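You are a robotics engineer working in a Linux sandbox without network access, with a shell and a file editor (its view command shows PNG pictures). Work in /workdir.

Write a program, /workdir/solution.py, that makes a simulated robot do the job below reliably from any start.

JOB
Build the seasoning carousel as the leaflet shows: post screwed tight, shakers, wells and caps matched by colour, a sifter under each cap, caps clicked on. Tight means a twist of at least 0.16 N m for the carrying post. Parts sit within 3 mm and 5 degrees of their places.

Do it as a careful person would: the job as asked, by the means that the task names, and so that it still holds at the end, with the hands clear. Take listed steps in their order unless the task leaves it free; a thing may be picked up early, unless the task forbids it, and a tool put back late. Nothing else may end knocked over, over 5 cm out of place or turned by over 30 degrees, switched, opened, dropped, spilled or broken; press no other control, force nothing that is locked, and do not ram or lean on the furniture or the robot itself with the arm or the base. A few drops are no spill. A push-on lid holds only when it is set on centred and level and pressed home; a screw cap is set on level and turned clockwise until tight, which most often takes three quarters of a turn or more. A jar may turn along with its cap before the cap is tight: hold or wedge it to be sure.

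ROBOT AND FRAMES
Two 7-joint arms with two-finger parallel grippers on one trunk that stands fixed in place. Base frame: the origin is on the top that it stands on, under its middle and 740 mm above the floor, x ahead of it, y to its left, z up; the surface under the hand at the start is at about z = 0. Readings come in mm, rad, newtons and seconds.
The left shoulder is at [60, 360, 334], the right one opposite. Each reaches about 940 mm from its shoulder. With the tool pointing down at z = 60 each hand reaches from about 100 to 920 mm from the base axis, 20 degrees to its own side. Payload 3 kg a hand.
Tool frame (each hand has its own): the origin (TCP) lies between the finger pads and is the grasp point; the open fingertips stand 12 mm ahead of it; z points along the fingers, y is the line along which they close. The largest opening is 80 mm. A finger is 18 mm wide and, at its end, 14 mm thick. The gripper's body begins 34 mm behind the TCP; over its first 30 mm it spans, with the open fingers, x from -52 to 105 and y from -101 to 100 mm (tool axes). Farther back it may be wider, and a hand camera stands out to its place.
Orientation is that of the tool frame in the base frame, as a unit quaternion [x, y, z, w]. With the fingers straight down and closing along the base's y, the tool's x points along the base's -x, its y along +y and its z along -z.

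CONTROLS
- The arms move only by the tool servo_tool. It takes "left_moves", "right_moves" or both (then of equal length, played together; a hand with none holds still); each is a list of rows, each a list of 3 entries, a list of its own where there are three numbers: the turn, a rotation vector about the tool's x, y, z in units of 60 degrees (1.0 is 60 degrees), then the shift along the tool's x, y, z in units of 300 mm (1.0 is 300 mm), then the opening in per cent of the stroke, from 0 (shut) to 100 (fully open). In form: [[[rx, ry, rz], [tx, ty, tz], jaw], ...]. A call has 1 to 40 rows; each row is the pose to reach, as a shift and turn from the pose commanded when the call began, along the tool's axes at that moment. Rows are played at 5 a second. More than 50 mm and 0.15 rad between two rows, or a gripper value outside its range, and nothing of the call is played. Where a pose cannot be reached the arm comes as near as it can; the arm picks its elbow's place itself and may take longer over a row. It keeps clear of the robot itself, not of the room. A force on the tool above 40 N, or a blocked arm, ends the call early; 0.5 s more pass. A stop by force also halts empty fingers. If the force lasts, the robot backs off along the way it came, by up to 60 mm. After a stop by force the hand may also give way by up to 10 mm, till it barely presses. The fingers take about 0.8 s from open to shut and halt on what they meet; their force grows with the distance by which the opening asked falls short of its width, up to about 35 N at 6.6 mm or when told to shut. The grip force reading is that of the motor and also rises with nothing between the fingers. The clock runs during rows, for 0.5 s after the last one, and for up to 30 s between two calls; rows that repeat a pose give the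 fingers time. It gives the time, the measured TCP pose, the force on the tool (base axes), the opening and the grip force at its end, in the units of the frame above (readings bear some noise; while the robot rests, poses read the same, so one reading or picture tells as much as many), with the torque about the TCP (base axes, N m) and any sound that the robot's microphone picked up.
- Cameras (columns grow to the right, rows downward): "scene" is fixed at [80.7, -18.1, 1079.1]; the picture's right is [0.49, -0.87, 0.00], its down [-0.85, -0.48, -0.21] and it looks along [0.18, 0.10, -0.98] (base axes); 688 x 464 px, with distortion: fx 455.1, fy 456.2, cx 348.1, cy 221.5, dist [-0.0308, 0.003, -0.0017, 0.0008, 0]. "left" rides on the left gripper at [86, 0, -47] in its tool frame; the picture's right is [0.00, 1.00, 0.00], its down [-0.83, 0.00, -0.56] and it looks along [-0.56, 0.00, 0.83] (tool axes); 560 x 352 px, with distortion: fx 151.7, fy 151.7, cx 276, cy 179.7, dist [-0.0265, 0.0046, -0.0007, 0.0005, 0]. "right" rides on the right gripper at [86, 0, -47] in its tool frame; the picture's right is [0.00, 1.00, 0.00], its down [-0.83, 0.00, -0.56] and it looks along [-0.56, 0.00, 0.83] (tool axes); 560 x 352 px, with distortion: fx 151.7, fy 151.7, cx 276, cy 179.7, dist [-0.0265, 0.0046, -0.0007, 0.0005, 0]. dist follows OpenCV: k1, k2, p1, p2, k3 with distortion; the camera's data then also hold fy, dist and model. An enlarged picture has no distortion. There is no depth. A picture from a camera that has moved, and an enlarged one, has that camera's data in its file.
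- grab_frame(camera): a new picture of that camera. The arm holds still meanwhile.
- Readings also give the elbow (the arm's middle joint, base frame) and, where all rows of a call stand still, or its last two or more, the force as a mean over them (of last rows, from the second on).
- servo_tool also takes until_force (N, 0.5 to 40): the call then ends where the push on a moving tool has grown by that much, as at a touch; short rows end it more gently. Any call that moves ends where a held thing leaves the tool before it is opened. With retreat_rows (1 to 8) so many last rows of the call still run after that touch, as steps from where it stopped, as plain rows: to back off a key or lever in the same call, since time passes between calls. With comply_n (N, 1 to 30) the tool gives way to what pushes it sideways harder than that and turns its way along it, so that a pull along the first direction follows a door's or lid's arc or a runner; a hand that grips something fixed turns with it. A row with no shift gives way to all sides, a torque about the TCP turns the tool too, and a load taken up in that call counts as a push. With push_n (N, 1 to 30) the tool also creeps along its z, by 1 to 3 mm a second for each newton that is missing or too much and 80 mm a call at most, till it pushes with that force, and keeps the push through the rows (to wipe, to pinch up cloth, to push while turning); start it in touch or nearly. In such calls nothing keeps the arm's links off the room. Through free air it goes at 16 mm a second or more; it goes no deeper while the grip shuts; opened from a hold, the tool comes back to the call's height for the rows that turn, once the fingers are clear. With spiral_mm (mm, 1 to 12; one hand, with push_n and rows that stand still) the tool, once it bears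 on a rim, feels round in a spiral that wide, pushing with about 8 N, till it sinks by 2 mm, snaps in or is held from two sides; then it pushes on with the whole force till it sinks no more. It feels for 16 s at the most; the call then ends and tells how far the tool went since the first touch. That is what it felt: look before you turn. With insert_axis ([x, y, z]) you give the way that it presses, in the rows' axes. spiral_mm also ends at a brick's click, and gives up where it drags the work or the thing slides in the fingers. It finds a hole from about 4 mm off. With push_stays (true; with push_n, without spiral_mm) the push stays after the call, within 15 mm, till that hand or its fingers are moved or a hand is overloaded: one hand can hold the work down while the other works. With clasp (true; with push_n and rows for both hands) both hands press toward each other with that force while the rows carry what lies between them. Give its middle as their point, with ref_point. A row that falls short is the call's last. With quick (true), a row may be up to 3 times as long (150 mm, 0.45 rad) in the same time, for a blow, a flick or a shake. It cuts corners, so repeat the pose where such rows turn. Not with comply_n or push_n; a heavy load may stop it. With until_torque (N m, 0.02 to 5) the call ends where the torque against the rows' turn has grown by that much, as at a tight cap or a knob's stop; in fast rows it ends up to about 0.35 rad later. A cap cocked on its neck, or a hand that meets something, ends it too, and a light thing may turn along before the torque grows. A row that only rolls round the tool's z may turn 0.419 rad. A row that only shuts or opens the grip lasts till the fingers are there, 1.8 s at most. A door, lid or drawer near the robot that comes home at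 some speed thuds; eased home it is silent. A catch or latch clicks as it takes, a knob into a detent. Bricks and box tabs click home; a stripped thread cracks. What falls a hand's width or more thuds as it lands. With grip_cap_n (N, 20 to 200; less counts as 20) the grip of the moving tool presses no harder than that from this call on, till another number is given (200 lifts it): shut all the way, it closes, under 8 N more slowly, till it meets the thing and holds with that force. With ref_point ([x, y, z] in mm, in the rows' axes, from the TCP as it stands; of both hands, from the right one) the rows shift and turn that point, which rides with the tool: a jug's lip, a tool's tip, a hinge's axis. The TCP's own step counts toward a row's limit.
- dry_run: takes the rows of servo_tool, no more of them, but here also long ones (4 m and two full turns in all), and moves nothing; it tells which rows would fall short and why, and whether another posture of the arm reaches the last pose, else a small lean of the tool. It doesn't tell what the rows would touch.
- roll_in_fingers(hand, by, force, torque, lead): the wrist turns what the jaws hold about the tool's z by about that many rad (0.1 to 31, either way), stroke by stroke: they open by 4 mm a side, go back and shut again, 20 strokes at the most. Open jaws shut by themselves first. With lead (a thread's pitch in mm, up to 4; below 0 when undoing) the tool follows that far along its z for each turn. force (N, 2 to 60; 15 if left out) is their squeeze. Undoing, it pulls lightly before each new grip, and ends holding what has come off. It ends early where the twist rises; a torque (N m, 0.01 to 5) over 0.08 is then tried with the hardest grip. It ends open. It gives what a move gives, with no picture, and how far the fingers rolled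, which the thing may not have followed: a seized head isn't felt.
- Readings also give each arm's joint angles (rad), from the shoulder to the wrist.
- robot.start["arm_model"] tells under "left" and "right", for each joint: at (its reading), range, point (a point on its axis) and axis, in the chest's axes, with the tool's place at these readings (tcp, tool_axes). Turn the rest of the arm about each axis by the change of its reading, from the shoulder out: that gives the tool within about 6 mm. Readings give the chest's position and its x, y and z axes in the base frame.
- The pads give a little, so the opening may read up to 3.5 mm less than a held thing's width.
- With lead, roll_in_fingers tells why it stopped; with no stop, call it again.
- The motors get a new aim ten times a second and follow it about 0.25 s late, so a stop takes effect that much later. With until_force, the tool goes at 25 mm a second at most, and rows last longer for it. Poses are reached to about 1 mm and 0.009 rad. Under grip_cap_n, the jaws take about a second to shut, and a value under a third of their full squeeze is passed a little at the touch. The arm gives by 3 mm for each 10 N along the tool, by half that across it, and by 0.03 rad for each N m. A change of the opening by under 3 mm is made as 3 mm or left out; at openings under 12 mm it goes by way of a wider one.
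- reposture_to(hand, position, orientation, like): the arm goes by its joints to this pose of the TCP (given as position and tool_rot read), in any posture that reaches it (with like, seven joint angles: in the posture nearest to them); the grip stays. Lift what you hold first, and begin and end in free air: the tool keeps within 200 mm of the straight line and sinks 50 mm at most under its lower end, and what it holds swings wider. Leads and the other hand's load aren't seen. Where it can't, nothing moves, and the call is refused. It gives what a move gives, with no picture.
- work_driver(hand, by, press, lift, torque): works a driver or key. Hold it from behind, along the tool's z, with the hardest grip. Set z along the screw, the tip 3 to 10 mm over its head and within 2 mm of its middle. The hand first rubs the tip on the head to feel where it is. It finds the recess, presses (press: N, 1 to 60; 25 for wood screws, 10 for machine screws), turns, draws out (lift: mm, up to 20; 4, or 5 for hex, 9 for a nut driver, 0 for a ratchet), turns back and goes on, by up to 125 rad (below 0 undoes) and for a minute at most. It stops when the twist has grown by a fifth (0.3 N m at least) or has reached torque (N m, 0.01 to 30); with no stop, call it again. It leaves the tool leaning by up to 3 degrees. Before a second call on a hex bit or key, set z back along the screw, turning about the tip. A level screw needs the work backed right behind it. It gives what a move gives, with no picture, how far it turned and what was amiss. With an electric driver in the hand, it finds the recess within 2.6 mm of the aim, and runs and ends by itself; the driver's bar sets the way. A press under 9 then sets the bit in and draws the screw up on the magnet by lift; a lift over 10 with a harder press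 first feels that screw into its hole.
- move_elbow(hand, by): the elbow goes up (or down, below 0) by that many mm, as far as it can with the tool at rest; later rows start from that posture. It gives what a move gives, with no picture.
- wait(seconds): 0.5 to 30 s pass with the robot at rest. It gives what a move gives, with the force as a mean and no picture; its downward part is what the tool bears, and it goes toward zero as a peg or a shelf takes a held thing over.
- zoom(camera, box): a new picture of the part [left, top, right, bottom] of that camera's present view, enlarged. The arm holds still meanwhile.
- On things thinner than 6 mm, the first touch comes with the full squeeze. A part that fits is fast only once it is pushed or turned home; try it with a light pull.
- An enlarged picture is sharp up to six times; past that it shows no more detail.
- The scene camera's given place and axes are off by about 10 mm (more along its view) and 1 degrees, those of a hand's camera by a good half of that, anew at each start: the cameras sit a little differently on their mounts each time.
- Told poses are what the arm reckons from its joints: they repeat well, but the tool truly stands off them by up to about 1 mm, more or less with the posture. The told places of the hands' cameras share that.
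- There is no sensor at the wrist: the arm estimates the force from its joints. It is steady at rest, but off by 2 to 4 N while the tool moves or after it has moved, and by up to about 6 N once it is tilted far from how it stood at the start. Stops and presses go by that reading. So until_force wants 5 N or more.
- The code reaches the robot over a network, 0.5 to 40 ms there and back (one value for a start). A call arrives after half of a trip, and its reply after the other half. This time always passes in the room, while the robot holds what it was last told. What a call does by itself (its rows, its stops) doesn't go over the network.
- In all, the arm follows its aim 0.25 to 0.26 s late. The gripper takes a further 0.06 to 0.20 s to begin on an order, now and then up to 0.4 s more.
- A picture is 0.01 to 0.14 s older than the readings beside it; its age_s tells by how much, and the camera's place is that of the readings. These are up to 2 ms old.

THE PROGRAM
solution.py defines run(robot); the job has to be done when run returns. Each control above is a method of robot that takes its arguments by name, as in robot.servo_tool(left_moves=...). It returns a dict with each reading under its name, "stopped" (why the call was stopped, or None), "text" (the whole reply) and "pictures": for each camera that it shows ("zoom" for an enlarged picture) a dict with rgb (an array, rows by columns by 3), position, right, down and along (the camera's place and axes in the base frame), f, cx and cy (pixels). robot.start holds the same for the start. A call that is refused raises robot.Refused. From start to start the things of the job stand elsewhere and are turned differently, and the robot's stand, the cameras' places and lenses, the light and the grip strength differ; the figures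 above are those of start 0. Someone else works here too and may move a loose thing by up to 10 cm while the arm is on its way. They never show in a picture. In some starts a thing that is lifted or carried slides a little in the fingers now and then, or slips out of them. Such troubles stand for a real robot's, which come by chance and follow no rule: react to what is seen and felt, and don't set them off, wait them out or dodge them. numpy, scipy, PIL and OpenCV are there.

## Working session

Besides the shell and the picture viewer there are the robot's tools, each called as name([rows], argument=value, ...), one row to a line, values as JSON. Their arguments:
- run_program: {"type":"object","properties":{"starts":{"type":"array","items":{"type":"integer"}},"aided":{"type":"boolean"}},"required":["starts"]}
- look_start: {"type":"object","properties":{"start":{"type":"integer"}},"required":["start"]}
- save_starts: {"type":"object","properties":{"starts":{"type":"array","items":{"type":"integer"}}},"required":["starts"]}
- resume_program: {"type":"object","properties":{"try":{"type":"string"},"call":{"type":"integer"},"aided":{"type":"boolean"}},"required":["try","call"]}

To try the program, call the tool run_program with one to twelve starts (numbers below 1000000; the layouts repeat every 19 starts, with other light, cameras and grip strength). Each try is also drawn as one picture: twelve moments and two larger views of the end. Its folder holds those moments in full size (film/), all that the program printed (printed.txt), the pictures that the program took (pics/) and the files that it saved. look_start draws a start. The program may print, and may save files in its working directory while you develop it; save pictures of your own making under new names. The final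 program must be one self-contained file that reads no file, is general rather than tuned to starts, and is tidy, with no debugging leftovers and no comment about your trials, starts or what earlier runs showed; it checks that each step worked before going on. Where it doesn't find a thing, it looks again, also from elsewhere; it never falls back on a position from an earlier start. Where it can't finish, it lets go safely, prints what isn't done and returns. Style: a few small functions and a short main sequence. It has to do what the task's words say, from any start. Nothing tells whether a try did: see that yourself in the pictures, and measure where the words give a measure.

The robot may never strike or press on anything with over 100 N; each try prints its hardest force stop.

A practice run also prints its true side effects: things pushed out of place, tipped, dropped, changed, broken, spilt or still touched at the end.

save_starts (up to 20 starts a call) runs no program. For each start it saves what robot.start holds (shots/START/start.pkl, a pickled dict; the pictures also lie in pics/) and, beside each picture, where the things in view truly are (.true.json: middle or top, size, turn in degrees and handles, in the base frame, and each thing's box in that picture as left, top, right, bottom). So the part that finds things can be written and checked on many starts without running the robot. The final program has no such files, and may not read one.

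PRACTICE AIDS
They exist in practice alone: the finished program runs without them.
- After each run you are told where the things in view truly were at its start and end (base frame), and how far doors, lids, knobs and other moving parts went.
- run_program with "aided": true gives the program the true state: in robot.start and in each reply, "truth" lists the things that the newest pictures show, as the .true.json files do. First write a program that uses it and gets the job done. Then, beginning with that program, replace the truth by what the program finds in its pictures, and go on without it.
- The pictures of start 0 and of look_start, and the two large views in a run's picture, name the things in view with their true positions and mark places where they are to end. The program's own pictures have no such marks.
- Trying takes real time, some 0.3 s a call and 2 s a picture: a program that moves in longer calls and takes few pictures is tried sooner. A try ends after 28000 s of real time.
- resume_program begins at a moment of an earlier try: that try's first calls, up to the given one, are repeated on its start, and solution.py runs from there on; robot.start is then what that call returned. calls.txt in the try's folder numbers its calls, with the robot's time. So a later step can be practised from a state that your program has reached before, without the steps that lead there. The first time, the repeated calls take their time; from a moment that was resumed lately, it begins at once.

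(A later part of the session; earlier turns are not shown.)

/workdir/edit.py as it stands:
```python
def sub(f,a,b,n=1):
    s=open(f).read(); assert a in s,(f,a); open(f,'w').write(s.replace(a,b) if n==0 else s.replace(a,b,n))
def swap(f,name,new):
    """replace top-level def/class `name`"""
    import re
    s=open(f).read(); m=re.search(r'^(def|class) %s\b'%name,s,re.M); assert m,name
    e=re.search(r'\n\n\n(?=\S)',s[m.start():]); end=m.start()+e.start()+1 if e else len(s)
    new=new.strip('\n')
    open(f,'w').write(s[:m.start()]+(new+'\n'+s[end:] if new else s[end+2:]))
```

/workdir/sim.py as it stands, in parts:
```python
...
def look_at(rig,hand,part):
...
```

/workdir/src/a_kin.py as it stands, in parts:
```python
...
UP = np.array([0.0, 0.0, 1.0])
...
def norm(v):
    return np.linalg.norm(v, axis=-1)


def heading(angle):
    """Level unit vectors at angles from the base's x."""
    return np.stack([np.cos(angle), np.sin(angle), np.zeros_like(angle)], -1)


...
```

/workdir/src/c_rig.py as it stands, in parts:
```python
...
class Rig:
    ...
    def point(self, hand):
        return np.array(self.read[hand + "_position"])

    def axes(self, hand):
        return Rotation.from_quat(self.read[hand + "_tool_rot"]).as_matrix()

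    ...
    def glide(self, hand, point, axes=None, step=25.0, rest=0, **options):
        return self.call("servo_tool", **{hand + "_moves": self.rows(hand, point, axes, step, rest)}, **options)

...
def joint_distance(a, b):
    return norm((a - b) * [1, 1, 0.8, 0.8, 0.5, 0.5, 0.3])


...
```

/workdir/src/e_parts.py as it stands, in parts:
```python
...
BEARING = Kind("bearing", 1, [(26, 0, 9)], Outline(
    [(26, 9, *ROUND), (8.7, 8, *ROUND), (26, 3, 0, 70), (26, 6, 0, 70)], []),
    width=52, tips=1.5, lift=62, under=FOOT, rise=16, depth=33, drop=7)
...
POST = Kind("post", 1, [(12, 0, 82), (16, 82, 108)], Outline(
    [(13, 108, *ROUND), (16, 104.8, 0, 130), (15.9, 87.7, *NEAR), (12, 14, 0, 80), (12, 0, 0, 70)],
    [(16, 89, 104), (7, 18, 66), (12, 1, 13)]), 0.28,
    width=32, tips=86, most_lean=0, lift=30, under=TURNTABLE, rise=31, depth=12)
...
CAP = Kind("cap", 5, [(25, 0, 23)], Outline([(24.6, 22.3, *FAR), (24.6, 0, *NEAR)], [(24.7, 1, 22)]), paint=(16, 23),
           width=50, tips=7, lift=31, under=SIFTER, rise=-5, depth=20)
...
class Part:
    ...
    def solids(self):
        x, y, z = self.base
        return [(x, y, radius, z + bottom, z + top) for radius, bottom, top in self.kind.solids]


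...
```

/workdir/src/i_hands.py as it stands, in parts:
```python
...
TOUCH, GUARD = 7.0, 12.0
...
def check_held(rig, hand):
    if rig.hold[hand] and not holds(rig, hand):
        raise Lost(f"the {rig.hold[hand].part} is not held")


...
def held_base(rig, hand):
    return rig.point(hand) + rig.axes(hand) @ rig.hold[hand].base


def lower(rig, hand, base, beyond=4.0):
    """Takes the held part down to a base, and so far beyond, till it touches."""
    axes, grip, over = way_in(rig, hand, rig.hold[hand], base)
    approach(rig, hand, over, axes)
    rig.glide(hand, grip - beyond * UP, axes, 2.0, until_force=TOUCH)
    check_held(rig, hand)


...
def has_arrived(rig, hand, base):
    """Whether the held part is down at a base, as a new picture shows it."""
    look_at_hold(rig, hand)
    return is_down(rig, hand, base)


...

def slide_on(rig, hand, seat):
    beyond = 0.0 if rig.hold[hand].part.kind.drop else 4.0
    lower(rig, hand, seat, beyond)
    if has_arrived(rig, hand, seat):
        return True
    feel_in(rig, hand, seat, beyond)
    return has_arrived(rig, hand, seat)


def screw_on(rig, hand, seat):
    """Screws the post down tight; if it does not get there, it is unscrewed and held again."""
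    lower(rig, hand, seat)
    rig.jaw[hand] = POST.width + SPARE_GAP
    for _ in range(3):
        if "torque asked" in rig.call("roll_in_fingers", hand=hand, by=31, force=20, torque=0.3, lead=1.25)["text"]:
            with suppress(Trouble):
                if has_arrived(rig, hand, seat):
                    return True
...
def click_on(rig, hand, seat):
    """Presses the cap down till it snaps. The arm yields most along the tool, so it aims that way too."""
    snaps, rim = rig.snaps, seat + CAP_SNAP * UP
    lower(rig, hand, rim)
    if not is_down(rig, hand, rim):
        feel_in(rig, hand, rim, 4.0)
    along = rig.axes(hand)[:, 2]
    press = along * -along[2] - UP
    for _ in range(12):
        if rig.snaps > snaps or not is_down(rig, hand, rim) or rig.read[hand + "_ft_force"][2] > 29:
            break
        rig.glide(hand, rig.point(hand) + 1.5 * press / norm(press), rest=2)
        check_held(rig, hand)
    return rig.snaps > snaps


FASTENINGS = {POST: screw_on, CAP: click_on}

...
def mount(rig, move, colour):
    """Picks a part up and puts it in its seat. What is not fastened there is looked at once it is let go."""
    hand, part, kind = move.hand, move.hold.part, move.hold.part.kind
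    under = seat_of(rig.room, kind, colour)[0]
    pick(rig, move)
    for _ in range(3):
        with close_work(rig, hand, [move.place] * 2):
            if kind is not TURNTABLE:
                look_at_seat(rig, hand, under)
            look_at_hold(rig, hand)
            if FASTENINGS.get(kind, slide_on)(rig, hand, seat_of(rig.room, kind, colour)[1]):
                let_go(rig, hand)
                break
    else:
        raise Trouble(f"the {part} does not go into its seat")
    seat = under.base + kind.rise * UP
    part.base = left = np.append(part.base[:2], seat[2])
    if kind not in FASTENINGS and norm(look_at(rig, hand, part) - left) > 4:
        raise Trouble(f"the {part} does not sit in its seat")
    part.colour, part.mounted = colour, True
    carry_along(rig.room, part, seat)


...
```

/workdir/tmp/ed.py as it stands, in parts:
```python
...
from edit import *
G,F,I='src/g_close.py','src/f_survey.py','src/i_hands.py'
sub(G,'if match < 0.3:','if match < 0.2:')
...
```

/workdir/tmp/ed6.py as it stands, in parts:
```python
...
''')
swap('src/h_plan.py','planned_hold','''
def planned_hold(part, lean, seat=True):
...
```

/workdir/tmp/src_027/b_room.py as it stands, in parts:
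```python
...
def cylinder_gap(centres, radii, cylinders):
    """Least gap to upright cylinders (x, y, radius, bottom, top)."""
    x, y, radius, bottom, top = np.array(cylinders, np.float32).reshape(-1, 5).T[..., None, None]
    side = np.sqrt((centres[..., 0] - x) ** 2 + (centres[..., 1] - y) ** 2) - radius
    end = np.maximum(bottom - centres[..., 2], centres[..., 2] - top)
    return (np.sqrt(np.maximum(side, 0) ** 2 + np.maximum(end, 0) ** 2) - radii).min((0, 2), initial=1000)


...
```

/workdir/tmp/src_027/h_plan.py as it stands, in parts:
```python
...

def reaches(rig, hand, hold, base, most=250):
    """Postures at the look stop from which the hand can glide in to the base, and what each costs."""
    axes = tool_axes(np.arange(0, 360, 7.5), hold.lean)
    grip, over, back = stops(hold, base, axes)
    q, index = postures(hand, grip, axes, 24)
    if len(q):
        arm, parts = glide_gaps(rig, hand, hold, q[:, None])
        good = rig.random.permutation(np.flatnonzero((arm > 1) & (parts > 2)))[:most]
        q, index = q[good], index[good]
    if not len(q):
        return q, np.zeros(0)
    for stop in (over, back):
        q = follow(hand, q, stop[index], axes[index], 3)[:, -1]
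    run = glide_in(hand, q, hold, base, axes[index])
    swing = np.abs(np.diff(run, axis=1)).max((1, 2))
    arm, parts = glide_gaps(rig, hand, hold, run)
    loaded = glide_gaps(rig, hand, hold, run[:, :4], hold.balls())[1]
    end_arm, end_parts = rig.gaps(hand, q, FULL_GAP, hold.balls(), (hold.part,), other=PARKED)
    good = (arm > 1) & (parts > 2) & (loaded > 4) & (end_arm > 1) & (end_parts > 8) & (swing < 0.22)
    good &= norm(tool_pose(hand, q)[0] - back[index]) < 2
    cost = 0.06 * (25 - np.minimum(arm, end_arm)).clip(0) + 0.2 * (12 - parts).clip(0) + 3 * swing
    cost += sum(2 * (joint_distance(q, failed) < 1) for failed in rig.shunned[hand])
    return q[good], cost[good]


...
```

```bash
cd /workdir && cat sim.py simall.sh
```

```text
"""Kinematics-only rehearsal of the whole plan: sim.py seed layouts..."""
import sys, os
os.environ['OMP_NUM_THREADS']=os.environ['OPENBLAS_NUM_THREADS']='1'
import pickle, glob, time
for f in sorted(glob.glob('/workdir/src/[a-y]_*.py')): exec(compile(open(f).read(), f, 'exec'))
np.set_printoptions(precision=2, suppress=True, linewidth=200)
KINDS={k.name:k for k in (FOOT,WELL)+LOOSE_KINDS}
class Fake:
    class Refused(Exception): pass
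    def __init__(s,n):
        s.start=pickle.load(open(f'/workdir/shots/{n}/start.pkl','rb')); s.q={h:PARKED.copy() for h in HANDS}; s.w={h:80. for h in HANDS}; s.calls=0; s.grab=40
    def reply(s):
        r=dict(stopped=None,text='torque asked'); s.calls+=1
        for h in HANDS:
            p,a=tool_pose(h,s.q[h]); r.update({h+'_position':p,h+'_tool_rot':Rotation.from_matrix(a).as_quat(),h+'_joint angles':s.q[h],h+'_width':s.w[h],h+'_ft_force':np.zeros(3)})
        return r
    def reposture_to(s,hand,like,**k): s.q[hand]=np.array(like); return s.reply()
    def wait(s,**k): return s.reply()
    def servo_tool(s,left_moves=None,right_moves=None,**k):
        h='left' if left_moves else 'right'; r,t,j=(left_moves or right_moves)[-1]; p,a=tool_pose(h,s.q[h])
        s.q[h]=follow(h,s.q[h][None],(p+a@t*300)[None],(a@Rotation.from_rotvec(np.array(r)*np.pi/3).as_matrix())[None],8)[0,-1]
        s.w[h]=j*.8 if j else s.grab; return s.reply()
LOGS=[]; S={}
def look_at(rig,hand,part):
    if not part.mounted and part.base[2]<1 and not rig.hold[hand] and S['armed'] and S['rng'].random()<S['p']:
        for _ in range(200):
            b=part.base+S['rng'].uniform(40,100)*heading(np.array(S['rng'].uniform(0,7)))
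            c,r=b[None,None]+10*UP,np.array([part.kind.radius])
            if rig.room.part_gap(c,r,(part,))[0]>25 and rig.room.fixed_gap(c,r)[0]>25 and b[0]>90 and min(norm(b-p)-x for p,x in ROBOT_FEET)>r+25 and rig.room.right+60<b[1]<rig.room.left-60:
                LOGS.append('MOVED %s %s'%(part,b[:2].round())); part.base=b; raise Lost('moved')
    S['armed']=False
    return part.base
def look_at_hold(rig,hand): pass
def hold_picture(rig,hand): return rig.hold[hand],
def mark_edges(h): return h
def survey(rig): rig.room.surveyed=True
def find_wells(rig):
    t=rig.room.find(TURNTABLE,mounted=True)[0]; a=S['rng'].uniform(0,7)
    rig.room.parts+=[Part(WELL,t.base+WELL_CIRCLE*heading(np.array(a+k*2*np.pi/5)),c,True) for k,c in enumerate(COLOURS)]
def slide_on(rig,hand,seat): lower(rig,hand,seat,0.0); return True
FASTENINGS={}
_pick=pick
def pick(rig,move):
    rig.robot.grab=move.hold.part.kind.width; S['armed']=True; S['moves'].append(move); _pick(rig,move)
_put=put_down
def put_down(rig,hand,spot,p):
    part=rig.hold[hand].part; LOGS.append('aside %s %s>%s'%(part,part.base[:2].round().astype(int),spot[:2].round().astype(int))); _put(rig,hand,spot,p)
_fit=fit_part
def fit_part(rig,*a):
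    try: _fit(rig,*a)
    except Trouble as e:
        if str(e)!='moved': LOGS.append('!! %s'%e)
        raise
def setup(n,seed):
    L=pickle.load(open('/workdir/tmp/layouts.pkl','rb'))[n]; robot=Fake(n); rig=Rig(robot); rig.call('wait'); room=rig.room
    room.right,room.left,room.leaflet=L['room']; room.parts=[Part(KINDS[t[0]],*t[1:]) for t in L['parts']]; room.clutter=0.; room.surveyed=True
    rig.random=np.random.default_rng(seed); S.update(rng=np.random.default_rng(seed*100+n),p=0.12*(seed>0),moves=[],armed=False); LOGS.clear(); return rig
if __name__=='__main__':
    seed=int(sys.argv[1])
    for n in map(int,sys.argv[2:]):
        rig=setup(n,seed); t=time.time(); ok='ok'
        try:
            for kind,colour in STEPS: persist(7,fit_part,rig,kind,colour)
        except Trouble as e:
            ok='FAIL %s %s %s'%(kind.name,colour,[p.base[:2].round() for p in rig.room.find(kind,colour)]); pickle.dump([(p.kind.name,p.base,p.colour,p.mounted) for p in rig.room.parts],open('/workdir/tmp/fail%d.pkl'%n,'wb'))
        c=sorted((m.cost,m.hold.part.kind.name[:3]) for m in S['moves'])[-3:]
        print(n,ok,'%d calls %.0fs'%(rig.robot.calls,time.time()-t),' '.join('%s%.1f'%x[::-1] for x in c),'|','; '.join(dict.fromkeys(LOGS)),flush=True)
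#!/bin/sh
python sim.py $1 0 2 4 6 8 10 12 14 16 18 > tmp/sa.txt 2>&1 &
python sim.py $1 1 3 5 7 9 11 13 15 17 > tmp/sb.txt 2>&1
wait; sort -n tmp/sa.txt tmp/sb.txt | sed 's/array//g; s/  */ /g; s/\[ /[/g' | cut -c1-${2:-330}
```

```bash
cd /workdir && sed -n 60,90p runs/020_start2/log.txt | cut -c1-260; sed -n 316,328p runs/020_start2/calls.txt | cut -c1-200; sed -n 38,56p runs/020_start3/log.txt | cut -c1-260
```

```text
 280   583 PLAN yellow shaker [297. 237.   0.] -> [ 343. -260.   33.] right 30 cost 1.3 10.7s
 286   603  loc yellow shaker [299.2 237.2  -0. ] d [ 2.2  0.2 -0. ] q 0.69 #36
 289   608  loc yellow shaker [299.3 237.    0.3] d [ 0.2 -0.3  0.3] q 0.53 #37
 297   620  loc yellow well [ 343.6 -259.8   25.2] d [0.5 0.2 0.2] q 0.84 #38
 299   621  hold yellow shaker [ 0.5 -0.  -0.5  0.3] at [ 379.1 -250.3  139.6] q 0.51 #39
 301   630  lower [ 0.1  0.1 -0.1] w 45.8
 303   631  hold yellow shaker [-0.1  0.1 -0.1  0.2] at [ 343.7 -259.5   33. ] q 0.51 #40
 308   637  loc yellow shaker [ 343.3 -259.8   33. ] d [-0.3  0.   0. ] q 0.75 #41
 308   637 STEP 5 shaker red
 309   639 PLAN red shaker [380. -60.   0.] -> [ 358. -182.   33.] left -15 cost 1.0 3.9s
 317   654  loc red shaker [380.1 -59.6  -0.1] d [-0.2  0.3 -0.1] q 0.75 #42
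 320   659  loc red shaker [379.7 -59.7   0.1] d [-0.3 -0.1  0.1] q 0.65 #43
 324   665     servo_tool left {} [380.5 -60.4  92.3] F [ 1.3 -0.7 -0.5] T [ 0.14  0.06 -0.34] w 23.5 stopped in row 1 (left hand): the held thing left the tool; the commanded pose is now the measured one
 325   666 !! fit_part the red shaker is not held
 342   687 SURVEY -820.0 404.0 [ 491.19 -298.97  180.98] [('red cap', 197, -384), ('blue cap', 140, -592), ('yellow cap', 135, -230), ('green cap', 123, -483), ('black cap', 218, -703), ('sifter', 290, -63), ('sifter', 214, -27), ('sifter', 226, 71), ('sifter'
 342   687 PLAN red shaker [376. -71.   0.] -> [ 358. -182.   33.] left -15 cost 0.9 3.9s
 348   705  loc red shaker [376.3 -69.3  -0.1] d [ 0.3  1.7 -0.1] q 0.73 #44
 351   710  loc red shaker [376.  -69.1  -0.1] d [-0.3  0.2 -0.1] q 0.66 #45
 358   720  loc red well [ 357.3 -182.2   25.1] d [-0.2  0.   0.1] q 0.99 #46
 360   721  hold red shaker [-0.7  0.3  4.2 -5.3] at [ 374.4 -177.8  142.4] q 0.33 #47
 362   730  lower [-0.8 -0.8  5.8] w 45.8
 364   731  hold red shaker [ 1.8 -0.2 -1.5 -0.1] at [ 358.7 -182.3   40. ] q 0.32 #48
 365   749     servo_tool left {'push_n': 8, 'spiral_mm': 3, 'insert_axis': [0.3463708051861789, -0.006558249479571489, 0.9380747596425574]} [ 359.6 -180.3   80.5] F [-1.9 -4.6  8.1] T [ 0.15  0.03 -0.17] w 45.6 the left tool went since the first touch: [-2.9,
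 368   751  hold red shaker [ 1.2  0.   0.7 -4.9] at [ 357.  -181.9   27.8] q 0.29 #49
 374   759  loc red shaker [ 357.9 -181.6   33.1] d [0.6 0.5 0.1] q 0.66 #50
 374   759 STEP 6 shaker black
 375   760 PLAN black shaker [401. 115.   0.] -> [ 288. -145.   33.] left 0 cost 0.9 1.2s
 378   765  loc black shaker [400.5 116.6  -0.1] d [-0.5  1.6 -0.1] q 0.70 #51
 381   769  loc black shaker [400.7 116.5   0. ] d [ 0.2 -0.1  0. ] q 0.67 #52
 388   779  loc black well [ 287.7 -144.6   25.1] d [-0.4  0.3  0.1] q 0.92 #53
 390   780  hold black shaker [ 0.3  0.2 -0.   0. ] at [ 288.7 -144.8  148.9] q 0.56 #54
316 654.0 s wait
317 654.0 s zoom
318 657.9 s servo_tool
319 659.0 s wait
320 659.0 s zoom
321 661.5 s servo_tool
322 662.8 s servo_tool
323 664.5 s servo_tool
324 665.0 s servo_tool
325 666.5 s servo_tool
326 668.6 s servo_tool
327 670.5 s reposture_to
328 672.2 s reposture_to
 194   409 STEP 3 shaker blue
 198   413  loc turntable [300.8 189.9  24.8] d [-0.6  0.2 -0.2] q 0.53 #22
 198   413 PLAN blue shaker [416. 450.   0.] -> [253. 143.  33.] left -15 cost 1.3 3.3s
 205   427  loc blue shaker [414.3 451.9   0.1] d [-1.7  1.9  0.1] q 0.59 #23
 208   431  loc blue shaker [414.2 451.7   0.5] d [-0.2 -0.2  0.5] q 0.53 #24
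 217   444  loc blue well [251.2 143.1  25.3] d [-1.5 -0.3  0.3] q 0.98 #25
 219   445  hold blue shaker [-9.1  1.6  9.8  8.7] at [251.1 134.8 139.2] q 0.17 #26
 219   445 !! fit_part the blue shaker lies askew in the fingers
 223   450  hold blue shaker [ -0.6  -0.4   7.2 -10.9] at [376.9  -1.  106.8] q 0.23 #27
 225   454 !! lower the blue shaker is not held
 226   456 !! fit_part the blue shaker is not held
 275   526 SURVEY -424.0 796.0 [528.38  67.2  546.76] [('green cap', 142, -30), ('red cap', 257, 36), ('blue cap', 177, -172), ('yellow cap', 131, 191), ('black cap', 207, -248), ('sifter', 271, 556), ('sifter', 211, 341), ('sifter', 188, 464), ('sifter', 134,
 275   526 !! fit_part no shaker was found
 275   526 our)
    ~~~~~~~^^^^^^^^^^^^^^^^^^^^^^^^^^^^^^^^^^^^^^^^^^^^^^^^^^^^^^
  File "solution.py", line 1372, in persist
    return action(*arguments)
  File "solution.py", line 1412, in g
    try: r = f(*a, **k)
```

```bash
cd /workdir && cp -r src tmp/src_028 && python - <<'P'
from edit import sub, swap
f='src/h_plan.py'
sub(f,'''def reaches(rig, hand, hold, base, most=250):''','''def hidden(rig, hand, kind, base, points, axes):
    """At which poses of the tool a taller part stands between the camera and a part at a base."""
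    top, share = base + kind.height * UP, np.linspace(0, 0.7, 8)
    eyes = (points + axes @ rig.lens[hand].at)[:, None]
    taller = [solid for part in rig.room.parts for solid in part.solids() if solid[-1] > top[2] + 20]
    return cylinder_gap(eyes + share[:, None] * (top - eyes), share * kind.radius, taller) < 0


def reaches(rig, hand, hold, base, most=250):''')
sub(f,'''    cost += sum(2 * (joint_distance(q, failed)''','''    cost += sum(1.5 * hidden(rig, hand, hold.part.kind, base, stop, axes)[index] for stop in (grip, back))
    cost += sum(2 * (joint_distance(q, failed)''')
f='src/i_hands.py'
swap(f,'feel_in','''
def feel_in(rig, hand, base):
    """Feels for the seat in a small spiral, and goes on down to a base."""
    rig.glide(hand, rig.point(hand), rest=2, push_n=8, spiral_mm=3, insert_axis=(-rig.axes(hand)[2]).tolist())
    rest = held_base(rig, hand)[2] - base[2]
    if rest > 1:
        rig.glide(hand, rig.point(hand) - (rest + 4) * UP, step=2.0, until_force=TOUCH)
    check_held(rig, hand)
''')
swap(f,'slide_on','''
def slide_on(rig, hand, seat):
    lower(rig, hand, seat)
    if has_arrived(rig, hand, seat):
        return True
    feel_in(rig, hand, seat)
    return has_arrived(rig, hand, seat)


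def thread_on(rig, hand, seat):
    """Tries the bearing at places round the spindle till it slips over the shoulder."""
    for offset in [0, *1.1 * heading(np.arange(5) * 0.8 * np.pi)]:
        lower(rig, hand, seat + offset, 0.0)
        if has_arrived(rig, hand, seat):
            return True
    return False
''')
sub(f,"feel_in(rig, hand, rim, 4.0)","feel_in(rig, hand, rim)")
sub(f,"FASTENINGS = {POST: screw_on, CAP: click_on}","FITTINGS = {BEARING: thread_on, POST: screw_on, CAP: click_on}")
sub(f,"FASTENINGS.get(","FITTINGS.get(")
sub(f,"if kind not in FASTENINGS and norm(look_at(rig, hand, part) - left) > 4:","if kind not in (POST, CAP) and norm(look_at(rig, hand, part) - left) > 7:")
sub('sim.py',"FASTENINGS={}","FITTINGS={}")
P
./build.sh && ./simall.sh 1 250
```

```text
Still running in the background as job /tmp/bash_jobs.1000/916e7baee742 (pid 7510).
```

```bash
cat /tmp/bash_jobs.1000/916e7baee742/stdout /tmp/bash_jobs.1000/916e7baee742/stderr
```

```text
0 ok 399 calls 129s cap3.1 sif3.6 sif7.1 | aside sifter [188 260]>[220 28]; aside sifter [113 244]>[320 -192]; MOVED turntable [342. -48.]; MOVED sifter [233. -21.]; MOVED sifter [276. 19.]; aside sifter [164 458]>[340 -12]; MOVED sifter [298. 607.]
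1 ok 374 calls 99s sif4.0 cap6.8 cap8.4 | aside yellow cap [181 -323]>[440 152]; aside sifter [299 -87]>[480 252]; MOVED sifter [225. 80.]; MOVED black cap [183. -664.]; aside green cap [114 -462]>[340 -8]
2 ok 342 calls 76s cap3.4 cap3.8 cap4.4 | aside red shaker [411 -161]>[300 140]; aside yellow cap [135 -230]>[420 260]; MOVED green shaker [381. -10.]; MOVED green cap [156. -450.]
3 ok 341 calls 94s sha3.2 sif3.4 sif3.8 | aside sifter [211 341]>[320 -184]; aside sifter [166 266]>[420 -224]; MOVED sifter [184. 578.]; MOVED red cap [180. 83.]
4 ok 377 calls 112s cap3.2 sif3.2 sif10.8 | aside red shaker [353 311]>[320 -196]; aside sifter [156 217]>[240 -136]; MOVED green shaker [370. 476.]; aside sifter [107 475]>[340 -16]; MOVED yellow cap [232. 51.]
5 ok 328 calls 122s cap3.3 sha3.6 sif11.5 | aside yellow cap [164 159]>[360 -224]; MOVED sifter [130. 165.]; !! no clear way for the right arm; aside sifter [127 449]>[320 -4]
6 ok 350 calls 87s sif2.8 cap7.1 sif11.0 | MOVED red shaker [271. 176.]; aside sifter [110 54]>[420 332]; MOVED post [476. -338.]; MOVED post [521. -337.]; aside sifter [170 321]>[400 -128]; aside blue cap [109 -243]>[380 -148]
7 ok 361 calls 107s sif3.0 sif3.7 sif7.8 | aside yellow cap [165 203]>[320 -200]; aside sifter [163 283]>[400 -280]; MOVED sifter [207. 404.]; MOVED sifter [265. 601.]; MOVED black cap [156. -204.]
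8 ok 330 calls 111s sif3.4 sif3.4 sif6.8 | aside sifter [144 261]>[320 -200]; MOVED turntable [335. -34.]; !! no clear way for the right arm; MOVED blue cap [90. -128.]
9 ok 354 calls 108s sha2.7 cap2.9 sif3.7 | aside yellow cap [217 -331]>[280 -592]; aside sifter [168 -181]>[180 -92]
10 ok 411 calls 123s sif10.7 sif10.9 sif11.0 | aside red shaker [302 322]>[240 -20]; aside sifter [160 296]>[340 -180]; MOVED blue shaker [375. 516.]; MOVED black shaker [329. 509.]; aside sifter [181 379]>[340 0]; aside sifter [141 451]>[340 0]; asi
11 ok 389 calls 107s bea2.6 sha3.7 sif11.3 | aside red shaker [309 305]>[280 -72]; aside red cap [306 307]>[320 -172]; aside sifter [186 263]>[300 8]; MOVED post [488. -186.]; MOVED red shaker [323. -85.]; aside sifter [154 566]>[380 668]; MOVED sift
12 ok 386 calls 145s cap3.4 sif3.4 sif3.7 | MOVED bearing [391. -274.]; MOVED bearing [349. -288.]; aside sifter [220 309]>[340 -204]; aside sifter [145 248]>[360 -304]; MOVED post [530. -150.]; MOVED sifter [294. 498.]; MOVED sifter [194. 520.]; MOV
13 ok 380 calls 116s sif6.0 sif6.5 cap6.7 | MOVED bearing [326. -596.]; aside red shaker [297 -98]>[260 -16]; aside red cap [199 -340]>[260 -596]; aside yellow cap [144 -261]>[520 -556]; MOVED post [356. -649.]; aside sifter [96 -49]>[280 -16]; aside
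14 ok 353 calls 90s sha2.6 sif2.7 sif11.0 | aside sifter [151 283]>[500 -268]; aside sifter [179 153]>[480 -388]; MOVED black shaker [456. 484.]; MOVED sifter [211. 590.]
15 ok 360 calls 87s sif3.5 cap7.6 sif10.8 | MOVED blue shaker [396. 111.]; aside sifter [173 317]>[340 92]; aside black cap [149 -568]>[420 -588]; aside blue cap [108 -478]>[320 92]
16 ok 356 calls 104s bea2.6 sif2.6 sif3.7 | aside yellow cap [182 154]>[280 -132]; aside sifter [229 303]>[260 -12]; aside sifter [141 225]>[500 -192]; MOVED sifter [219. 483.]; MOVED green cap [151. -40.]
17 ok 351 calls 99s bea2.7 cap4.0 cap8.4 | aside yellow cap [188 -234]>[320 -520]; aside sifter [183 -51]>[320 100]; MOVED sifter [188. 13.]; MOVED sifter [289. 285.]; aside blue cap [143 -443]>[360 80]
18 ok 400 calls 106s sif2.5 sif2.7 sif11.6 | aside red shaker [330 309]>[320 -212]; aside yellow cap [182 164]>[520 -232]; aside sifter [161 245]>[400 -292]; MOVED post [472. -145.]; aside sifter [205 376]>[320 -12]; aside sifter [140 447]>[320 -12];
```

run_program(starts=[125,126,127,128,129,130,131,132])

```text
start 125: the program ran to its end; ended at 803 s after 378 calls; force stops 0; side effects: none; picture: runs/029_start125/film.png
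truly, at the start (base frame, mm): thrust bearing middle [333.0, -211.0, 5.0], turned -78.0 degrees; turntable middle [452.0, -29.0, 15.0], turned -69.0 degrees; salt shaker middle [395.0, 385.0, 34.0], turned -89.0 degrees; sifter middle [186.0, 263.0, 8.0], turned -80.0 degrees; sugar shaker middle [291.0, 618.0, 34.0], turned -78.0 degrees; sifter middle [244.0, 376.0, 8.0], turned -79.0 degrees; chilli shaker middle [309.0, 305.0, 34.0], turned -97.0 degrees; sifter middle [117.0, 459.0, 8.0], turned -99.0 degrees; pepper shaker middle [340.0, 537.0, 34.0], turned -103.0 degrees; sifter middle [154.0, 566.0, 8.0], turned -110.0 degrees; cumin shaker middle [332.0, 426.0, 34.0], turned -86.0 degrees; sifter middle [167.0, 637.0, 8.0], turned -89.0 degrees; carrying post middle [411.0, -228.0, 54.0], turned -102.0 degrees; shaker cap middle [126.0, 174.0, 11.0], turned -94.0 degrees; shaker cap middle [220.0, 36.0, 11.0], turned -53.0 degrees; shaker cap middle [214.0, -224.0, 11.0], turned -87.0 degrees
truly, at the end (base frame, mm): thrust bearing middle [381.0, 61.0, 15.0], turned -150.0 degrees; turntable middle [452.0, -29.0, 15.0], turned -70.0 degrees; salt shaker middle [395.0, 385.0, 34.0], turned -89.0 degrees; sifter middle [186.0, 263.0, 8.0], turned -80.0 degrees; sugar shaker middle [291.0, 618.0, 34.0], turned -78.0 degrees; sifter middle [244.0, 376.0, 8.0], turned -79.0 degrees; chilli shaker middle [309.0, 305.0, 34.0], turned -97.0 degrees; sifter middle [117.0, 459.0, 8.0], turned -99.0 degrees; pepper shaker middle [340.0, 537.0, 34.0], turned -103.0 degrees; sifter middle [154.0, 566.0, 8.0], turned -110.0 degrees; cumin shaker middle [332.0, 426.0, 34.0], turned -86.0 degrees; sifter middle [167.0, 637.0, 8.0], turned -89.0 degrees; carrying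 post middle [411.0, -228.0, 54.0], turned -102.0 degrees; shaker cap middle [140.0, -175.0, 11.0], turned -104.0 degrees; shaker cap middle [126.0, 174.0, 11.0], turned -94.0 degrees; shaker cap middle [220.0, 36.0, 11.0], turned -53.0 degrees
failed

start 126: the program ran to its end; ended at 1299 s after 755 calls; force stops 0; side effects: sc sifter0 is still touched; sc cumin is still touched; picture: runs/029_start126/film.png
truly, at the start (base frame, mm): thrust bearing middle [323.0, -219.0, 5.0], turned -62.0 degrees; turntable middle [391.0, -28.0, 15.0], turned -65.0 degrees; salt shaker middle [405.0, 420.0, 34.0], turned -88.0 degrees; sifter middle [148.0, 252.0, 8.0], turned -102.0 degrees; sugar shaker middle [317.0, 624.0, 34.0], turned -86.0 degrees; sifter middle [224.0, 313.0, 8.0], turned -117.0 degrees; chilli shaker middle [401.0, 315.0, 34.0], turned -76.0 degrees; sifter middle [300.0, 444.0, 8.0], turned -74.0 degrees; pepper shaker middle [360.0, 515.0, 34.0], turned -91.0 degrees; cumin shaker middle [314.0, 344.0, 34.0], turned -71.0 degrees; carrying post middle [458.0, -194.0, 54.0], turned -75.0 degrees; shaker cap middle [175.0, -173.0, 11.0], turned -87.0 degrees; shaker cap middle [186.0, 68.0, 11.0], turned -63.0 degrees; shaker cap middle [125.0, -8.0, 11.0], turned -89.0 degrees; shaker cap middle [240.0, -261.0, 11.0], turned -76.0 degrees; shaker cap middle [217.0, -35.0, 11.0], turned -73.0 degrees
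truly, at the end (base frame, mm): turntable middle [299.0, 189.0, 40.0], turned -64.0 degrees; salt shaker middle [240.0, 158.0, 67.0], turned 161.0 degrees; sifter middle [262.0, -339.0, 577.0], turned 174.0 degrees; sugar shaker middle [307.0, 123.0, 67.0], turned -168.0 degrees; sifter middle [307.0, 123.0, 101.0], turned -109.0 degrees; chilli shaker middle [364.0, 178.0, 67.0], turned -88.0 degrees; sifter middle [240.0, 159.0, 101.0], turned -127.0 degrees; pepper shaker middle [330.0, 247.0, 67.0], turned -120.0 degrees; sifter middle [330.0, 247.0, 101.0], turned -111.0 degrees; cumin shaker middle [265.0, -339.0, 543.0], turned 150.0 degrees; sifter middle [363.0, 178.0, 101.0], turned -162.0 degrees; carrying post middle [300.0, 189.0, 110.0], turned -23.0 degrees; shaker cap middle [175.0, -173.0, 11.0], turned -87.0 degrees; shaker cap middle [186.0, 68.0, 11.0], turned -63.0 degrees; shaker cap middle [125.0, -8.0, 11.0], turned -89.0 degrees; shaker cap middle [240.0, -261.0, 11.0], turned -76.0 degrees
failed

start 127: the program ran to its end; ended at 1389 s after 827 calls; force stops 0; side effects: none; picture: runs/029_start127/film.png
truly, at the start (base frame, mm): thrust bearing middle [301.0, -637.0, 5.0], turned -111.0 degrees; turntable middle [380.0, -425.0, 15.0], turned -70.0 degrees; salt shaker middle [332.0, 85.0, 34.0], turned -96.0 degrees; sifter middle [196.0, -93.0, 8.0], turned -77.0 degrees; sugar shaker middle [323.0, 256.0, 34.0], turned -72.0 degrees; sifter middle [98.0, -47.0, 8.0], turned -55.0 degrees; chilli shaker middle [297.0, -97.0, 34.0], turned -102.0 degrees; sifter middle [109.0, 37.0, 8.0], turned -51.0 degrees; pepper shaker middle [343.0, 172.0, 34.0], turned -117.0 degrees; sifter middle [258.0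, 80.0, 8.0], turned -122.0 degrees; cumin shaker middle [368.0, 10.0, 34.0], turned -78.0 degrees; sifter middle [112.0, 137.0, 8.0], turned -77.0 degrees; carrying post middle [435.0, -625.0, 54.0], turned -109.0 degrees; shaker cap middle [97.0, -516.0, 11.0], turned -98.0 degrees; shaker cap middle [168.0, -693.0, 11.0], turned -120.0 degrees; shaker cap middle [179.0, -519.0, 11.0], turned -65.0 degrees
truly, at the end (base frame, mm): turntable middle [301.0, -210.0, 40.0], turned 20.0 degrees; salt shaker middle [324.0, -273.0, 67.0], turned -92.0 degrees; sugar shaker middle [369.0, -208.0, 67.0], turned 102.0 degrees; chilli shaker middle [320.0, -145.0, 67.0], turned -101.0 degrees; pepper shaker middle [245.0, -173.0, 67.0], turned -147.0 degrees; cumin shaker middle [249.0, -253.0, 67.0], turned -154.0 degrees; sifter middle [249.0, -253.0, 101.0], turned -55.0 degrees; carrying post middle [300.0, -211.0, 110.0], turned -72.0 degrees; shaker cap middle [324.0, -273.0, 101.0], turned -68.0 degrees; shaker cap middle [369.0, -208.0, 101.0], turned 144.0 degrees; shaker cap middle [320.0, -145.0, 101.0], turned 26.0 degrees; shaker cap middle [245.0, -173.0, 101.0], turned -44.0 degrees; shaker cap middle [249.0, -253.0, 101.0], turned -87.0 degrees
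done

start 128: the program ran to its end; ended at 1242 s after 738 calls; force stops 0; side effects: none; picture: runs/029_start128/film.png
truly, at the start (base frame, mm): thrust bearing middle [323.0, -300.0, 5.0], turned -92.0 degrees; turntable middle [392.0, -127.0, 15.0], turned -74.0 degrees; salt shaker middle [418.0, 314.0, 34.0], turned -125.0 degrees; sifter middle [181.0, 154.0, 8.0], turned -63.0 degrees; sugar shaker middle [423.0, 397.0, 34.0], turned -129.0 degrees; sifter middle [169.0, 220.0, 8.0], turned -90.0 degrees; chilli shaker middle [430.0, 216.0, 34.0], turned -68.0 degrees; sifter middle [153.0, 283.0, 8.0], turned -89.0 degrees; pepper shaker middle [407.0, 480.0, 34.0], turned -103.0 degrees; sifter middle [332.0, 465.0, 8.0], turned -94.0 degrees; cumin shaker middle [336.0, 326.0, 34.0], turned -96.0 degrees; sifter middle [303.0, 556.0, 8.0], turned -90.0 degrees; carrying post middle [395.0, -336.0, 54.0], turned -93.0 degrees; shaker cap middle [122.0, -200.0, 11.0], turned -96.0 degrees; shaker cap middle [207.0, -29.0, 11.0], turned -88.0 degrees; shaker cap middle [135.0, -99.0, 11.0], turned -73.0 degrees
truly, at the end (base frame, mm): turntable middle [301.0, 90.0, 40.0], turned -28.0 degrees; salt shaker middle [269.0, 30.0, 67.0], turned -160.0 degrees; sugar shaker middle [348.0, 42.0, 67.0], turned -114.0 degrees; chilli shaker middle [362.0, 119.0, 67.0], turned -67.0 degrees; sifter middle [235.0, 103.0, 101.0], turned -160.0 degrees; pepper shaker middle [292.0, 157.0, 67.0], turned 42.0 degrees; cumin shaker middle [234.0, 103.0, 67.0], turned 153.0 degrees; carrying post middle [300.0, 90.0, 110.0], turned -156.0 degrees; shaker cap middle [269.0, 30.0, 101.0], turned 137.0 degrees; shaker cap middle [348.0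, 42.0, 101.0], turned -65.0 degrees; shaker cap middle [362.0, 119.0, 101.0], turned -57.0 degrees; shaker cap middle [292.0, 157.0, 101.0], turned -62.0 degrees; shaker cap middle [234.0, 103.0, 101.0], turned -46.0 degrees
done

start 129: the program ran to its end; ended at 965 s after 574 calls; force stops 0; side effects: none; picture: runs/029_start129/film.png
truly, at the start (base frame, mm): thrust bearing middle [304.0, -514.0, 5.0], turned -74.0 degrees; turntable middle [399.0, -336.0, 15.0], turned -78.0 degrees; salt shaker middle [410.0, 156.0, 34.0], turned -79.0 degrees; sifter middle [136.0, -85.0, 8.0], turned -99.0 degrees; sugar shaker middle [336.0, 369.0, 34.0], turned -84.0 degrees; sifter middle [117.0, 75.0, 8.0], turned -79.0 degrees; chilli shaker middle [394.0, 28.0, 34.0], turned -75.0 degrees; sifter middle [342.0, 153.0, 8.0], turned -102.0 degrees; pepper shaker middle [329.0, 226.0, 34.0], turned -64.0 degrees; sifter middle [145.0, 234.0, 8.0], turned -120.0 degrees; cumin shaker middle [313.0, 61.0, 34.0], turned -76.0 degrees; sifter middle [175.0, 317.0, 8.0], turned -99.0 degrees; carrying post middle [397.0, -534.0, 54.0], turned -81.0 degrees; shaker cap middle [165.0, -227.0, 11.0], turned -111.0 degrees; shaker cap middle [236.0, -315.0, 11.0], turned -91.0 degrees; shaker cap middle [237.0, -434.0, 11.0], turned -104.0 degrees
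truly, at the end (base frame, mm): turntable middle [300.0, -110.0, 40.0], turned -55.0 degrees; salt shaker middle [245.0, -147.0, 67.0], turned -153.0 degrees; sifter middle [245.0, -147.0, 101.0], turned -151.0 degrees; sugar shaker middle [320.0, -175.0, 67.0], turned -113.0 degrees; sifter middle [320.0, -174.0, 101.0], turned -116.0 degrees; chilli shaker middle [368.0, -111.0, 67.0], turned -76.0 degrees; sifter middle [367.0, -111.0, 101.0], turned -125.0 degrees; pepper shaker middle [323.0, -47.0, 67.0], turned 79.0 degrees; sifter middle [323.0, -47.0, 101.0], turned 3.0 degrees; cumin shaker middle [247.0, -69.0, 67.0], turned -62.0 degrees; sifter middle [247.0, -68.0, 101.0], turned -49.0 degrees; carrying post middle [300.0, -110.0, 110.0], turned -14.0 degrees; shaker cap middle [108.0, -478.0, 11.0], turned -100.0 degrees; shaker cap middle [165.0, -227.0, 11.0], turned -111.0 degrees; shaker cap middle [236.0, -315.0, 11.0], turned -91.0 degrees; shaker cap middle [149.0, -569.0, 11.0], turned -74.0 degrees
failed

start 130: the program ran to its end; ended at 1322 s after 799 calls; force stops 0; side effects: none; picture: runs/029_start130/film.png
truly, at the start (base frame, mm): thrust bearing middle [328.0, -225.0, 5.0], turned -100.0 degrees; turntable middle [435.0, -26.0, 15.0], turned -69.0 degrees; salt shaker middle [346.0, 479.0, 34.0], turned -82.0 degrees; sifter middle [143.0, 228.0, 8.0], turned -112.0 degrees; sugar shaker middle [387.0, 575.0, 34.0], turned -105.0 degrees; sifter middle [231.0, 305.0, 8.0], turned -111.0 degrees; chilli shaker middle [390.0, 327.0, 34.0], turned -69.0 degrees; sifter middle [169.0, 465.0, 8.0], turned -80.0 degrees; pepper shaker middle [312.0, 579.0, 34.0], turned -105.0 degrees; sifter middle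 [276.0, 481.0, 8.0], turned -73.0 degrees; cumin shaker middle [293.0, 384.0, 34.0], turned -115.0 degrees; sifter middle [142.0, 625.0, 8.0], turned -105.0 degrees; carrying post middle [419.0, -239.0, 54.0], turned -107.0 degrees; shaker cap middle [144.0, -195.0, 11.0], turned -95.0 degrees; shaker cap middle [182.0, 155.0, 11.0], turned -77.0 degrees; shaker cap middle [186.0, 42.0, 11.0], turned -73.0 degrees
truly, at the end (base frame, mm): turntable middle [299.0, 190.0, 40.0], turned -47.0 degrees; salt shaker middle [250.0, 144.0, 67.0], turned -179.0 degrees; sugar shaker middle [327.0, 130.0, 67.0], turned -157.0 degrees; chilli shaker middle [365.0, 199.0, 67.0], turned -67.0 degrees; pepper shaker middle [313.0, 257.0, 67.0], turned -27.0 degrees; cumin shaker middle [240.0, 222.0, 67.0], turned -60.0 degrees; carrying post middle [299.0, 190.0, 110.0], turned -36.0 degrees; shaker cap middle [250.0, 144.0, 101.0], turned 177.0 degrees; shaker cap middle [327.0, 130.0, 101.0], turned -108.0 degrees; shaker cap middle [365.0, 199.0, 101.0], turned -144.0 degrees; shaker cap middle [313.0, 257.0, 101.0], turned -71.0 degrees; shaker cap middle [240.0, 222.0, 101.0], turned 0.0 degrees
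done

start 131: the program ran to its end; ended at 1346 s after 808 calls; force stops 0; side effects: none; picture: runs/029_start131/film.png
truly, at the start (base frame, mm): thrust bearing middle [333.0, -511.0, 5.0], turned -84.0 degrees; turntable middle [390.0, -329.0, 15.0], turned -68.0 degrees; salt shaker middle [391.0, 163.0, 34.0], turned -76.0 degrees; sifter middle [183.0, -51.0, 8.0], turned -75.0 degrees; sugar shaker middle [387.0, 359.0, 34.0], turned -89.0 degrees; sifter middle [100.0, 59.0, 8.0], turned -109.0 degrees; chilli shaker middle [445.0, -93.0, 34.0], turned -87.0 degrees; sifter middle [168.0, 120.0, 8.0], turned -79.0 degrees; pepper shaker middle [433.0, 268.0, 34.0], turned -67.0 degrees; sifter middle [241.0, 144.0, 8.0], turned -112.0 degrees; cumin shaker middle [383.0, 24.0, 34.0], turned -122.0 degrees; sifter middle [205.0, 233.0, 8.0], turned -57.0 degrees; carrying post middle [416.0, -506.0, 54.0], turned -54.0 degrees; shaker cap middle [186.0, -234.0, 11.0], turned -117.0 degrees; shaker cap middle [187.0, -318.0, 11.0], turned -88.0 degrees; shaker cap middle [161.0, -569.0, 11.0], turned -88.0 degrees
truly, at the end (base frame, mm): turntable middle [302.0, -111.0, 40.0], turned -33.0 degrees; salt shaker middle [267.0, -169.0, 67.0], turned -8.0 degrees; sugar shaker middle [345.0, -164.0, 67.0], turned -112.0 degrees; chilli shaker middle [366.0, -87.0, 67.0], turned -41.0 degrees; pepper shaker middle [299.0, -45.0, 67.0], turned 123.0 degrees; cumin shaker middle [236.0, -94.0, 67.0], turned -8.0 degrees; sifter middle [236.0, -94.0, 101.0], turned 139.0 degrees; carrying post middle [302.0, -111.0, 110.0], turned -11.0 degrees; shaker cap middle [267.0, -169.0, 101.0], turned 87.0 degrees; shaker cap middle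 [345.0, -164.0, 101.0], turned 138.0 degrees; shaker cap middle [366.0, -87.0, 101.0], turned -95.0 degrees; shaker cap middle [299.0, -45.0, 101.0], turned -28.0 degrees; shaker cap middle [236.0, -94.0, 101.0], turned -3.0 degrees
done

start 132: the program ran to its end; ended at 1350 s after 797 calls; force stops 0; side effects: none; picture: runs/029_start132/film.png
truly, at the start (base frame, mm): thrust bearing middle [328.0, -220.0, 5.0], turned -93.0 degrees; turntable middle [384.0, -27.0, 15.0], turned -68.0 degrees; salt shaker middle [415.0, 449.0, 34.0], turned -58.0 degrees; sifter middle [163.0, 246.0, 8.0], turned -122.0 degrees; sugar shaker middle [373.0, 635.0, 34.0], turned -56.0 degrees; sifter middle [206.0, 377.0, 8.0], turned -61.0 degrees; chilli shaker middle [331.0, 310.0, 34.0], turned -67.0 degrees; sifter middle [303.0, 379.0, 8.0], turned -89.0 degrees; pepper shaker middle [291.0, 533.0, 34.0], turned -83.0 degrees; cumin shaker middle [438.0, 271.0, 34.0], turned -100.0 degrees; carrying post middle [428.0, -201.0, 54.0], turned -70.0 degrees; shaker cap middle [124.0, -83.0, 11.0], turned -99.0 degrees; shaker cap middle [184.0, 164.0, 11.0], turned -84.0 degrees; shaker cap middle [214.0, 34.0, 11.0], turned -66.0 degrees; shaker cap middle [169.0, -199.0, 11.0], turned -60.0 degrees; shaker cap middle [212.0, -57.0, 11.0], turned -97.0 degrees
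truly, at the end (base frame, mm): turntable middle [300.0, 190.0, 40.0], turned -51.0 degrees; salt shaker middle [249.0, 148.0, 67.0], turned -160.0 degrees; sugar shaker middle [325.0, 128.0, 67.0], turned -121.0 degrees; chilli shaker middle [366.0, 195.0, 67.0], turned -28.0 degrees; sifter middle [325.0, 129.0, 101.0], turned -133.0 degrees; pepper shaker middle [317.0, 256.0, 67.0], turned -94.0 degrees; cumin shaker middle [244.0, 226.0, 67.0], turned -64.0 degrees; carrying post middle [300.0, 190.0, 110.0], turned -39.0 degrees; shaker cap middle [249.0, 148.0, 101.0], turned 157.0 degrees; shaker cap middle [325.0, 128.0, 101.0], turned 107.0 degrees; shaker cap middle [366.0, 195.0, 101.0], turned -64.0 degrees; shaker cap middle [317.0, 256.0, 101.0], turned -64.0 degrees; shaker cap middle [244.0, 226.0, 101.0], turned -112.0 degrees
done
```

```bash
cd /workdir && ./lg.sh 029_start125 260 all | sed -n '/STEP 0/,$p' | cut -c1-240 | head -90
```

```text
87 STEP 0 bearing
103 SURVEY -424.0 804.0 [511.21 381.06 -0.3 460.] [('turntable', 452, -30), ('red cap', 220, 36), ('yellow cap', 125, 174), ('sifter', 243, 376), ('blue cap', 140, -175), ('bearing', 332, -213), ('black cap', 213, -224), ('sifter', 184, 263
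103 PLAN bearing [332. -213. 0.] -> [300. 190. 23.] left -15 cost 2.6 13.9s
108 loc bearing [332.2 -211.4 0.3] d [0.2 1.6 0.3] q 0.93 #1
111 loc bearing [332.4 -211.7 0.4] d [0.2 -0.4 0.4] q 0.97 #2
115 ref bearing 117 #3
120 reposture_to left [371.2 46. 169.9] F [0.7 -1. -0.5] T [0.09 0.03 -0.12] w 14.4 stopped (left hand): the held thing left the tool; the commanded pose is now the measured one
120 !! fit_part the left arm stopped on its way: stopped (left hand): the held thing left the tool; the commanded pose is now the measured one
121 !! fit_part no bearing was found
167 SURVEY -424.0 804.0 [510.39 381.92 -0.3 460.] [('turntable', 452, -30), ('red cap', 220, 36), ('green cap', 182, -99), ('black cap', 213, -224), ('blue cap', 139, -175), ('sifter', 242, 376), ('sifter', 184, 263), ('yellow cap', 126, 17
170 !! locate bearing [300.14 189.65 16.] q 0.20 #4
170 !! fit_part no bearing was found
218 SURVEY -424.0 804.0 [510.39 381.92 -0.3 460.] [('turntable', 452, -30), ('red cap', 220, 35), ('green cap', 182, -99), ('yellow cap', 125, 174), ('blue cap', 140, -174), ('black cap', 213, -224), ('sifter', 242, 376), ('sifter', 153, 56
222 !! locate bearing [300.14 189.65 16.] q 0.23 #5
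222 !! fit_part no bearing was found
269 SURVEY -424.0 804.0 [510.39 381.92 -0.3 460.] [('turntable', 452, -30), ('red cap', 220, 36), ('green cap', 182, -99), ('yellow cap', 126, 174), ('black cap', 213, -224), ('blue cap', 139, -174), ('sifter', 242, 376), ('sifter', 184, 26
273 !! locate bearing [300.14 189.65 16.] q 0.22 #6
273 !! fit_part no bearing was found
321 SURVEY -424.0 804.0 [510.39 381.92 -0.3 460.] [('turntable', 452, -30), ('red cap', 220, 36), ('yellow cap', 125, 174), ('blue cap', 139, -174), ('black cap', 213, -224), ('green cap', 182, -99), ('sifter', 242, 375), ('sifter', 184, 26
324 !! locate bearing [300.14 189.65 16.] q 0.24 #7
324 !! fit_part no bearing was found
371 SURVEY -424.0 804.0 [511.21 381.06 -0.3 460.] [('turntable', 452, -30), ('red cap', 220, 36), ('yellow cap', 125, 174), ('blue cap', 140, -174), ('black cap', 213, -224), ('green cap', 182, -99), ('sifter', 243, 376), ('sifter', 184, 26
375 !! locate bearing [300.14 189.65 16.] q 0.23 #8
375 !! fit_part no bearing was found
375 _part, rig, kind, colour)
 File "solution.py", line 1547, in persist
 return action(*arguments)
 File "solution.py", line 1616, in g
 try: r = f(*a, **k)
 File "solution.py", line 1569, in fit_part
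 mount(rig, next_move(rig, kind, colour), colour)
 File "solution.py", line 1527, in next_move
 raise Lost(f"no {kind.name} was found")
<run_path>.Lost: no bearing was found
```

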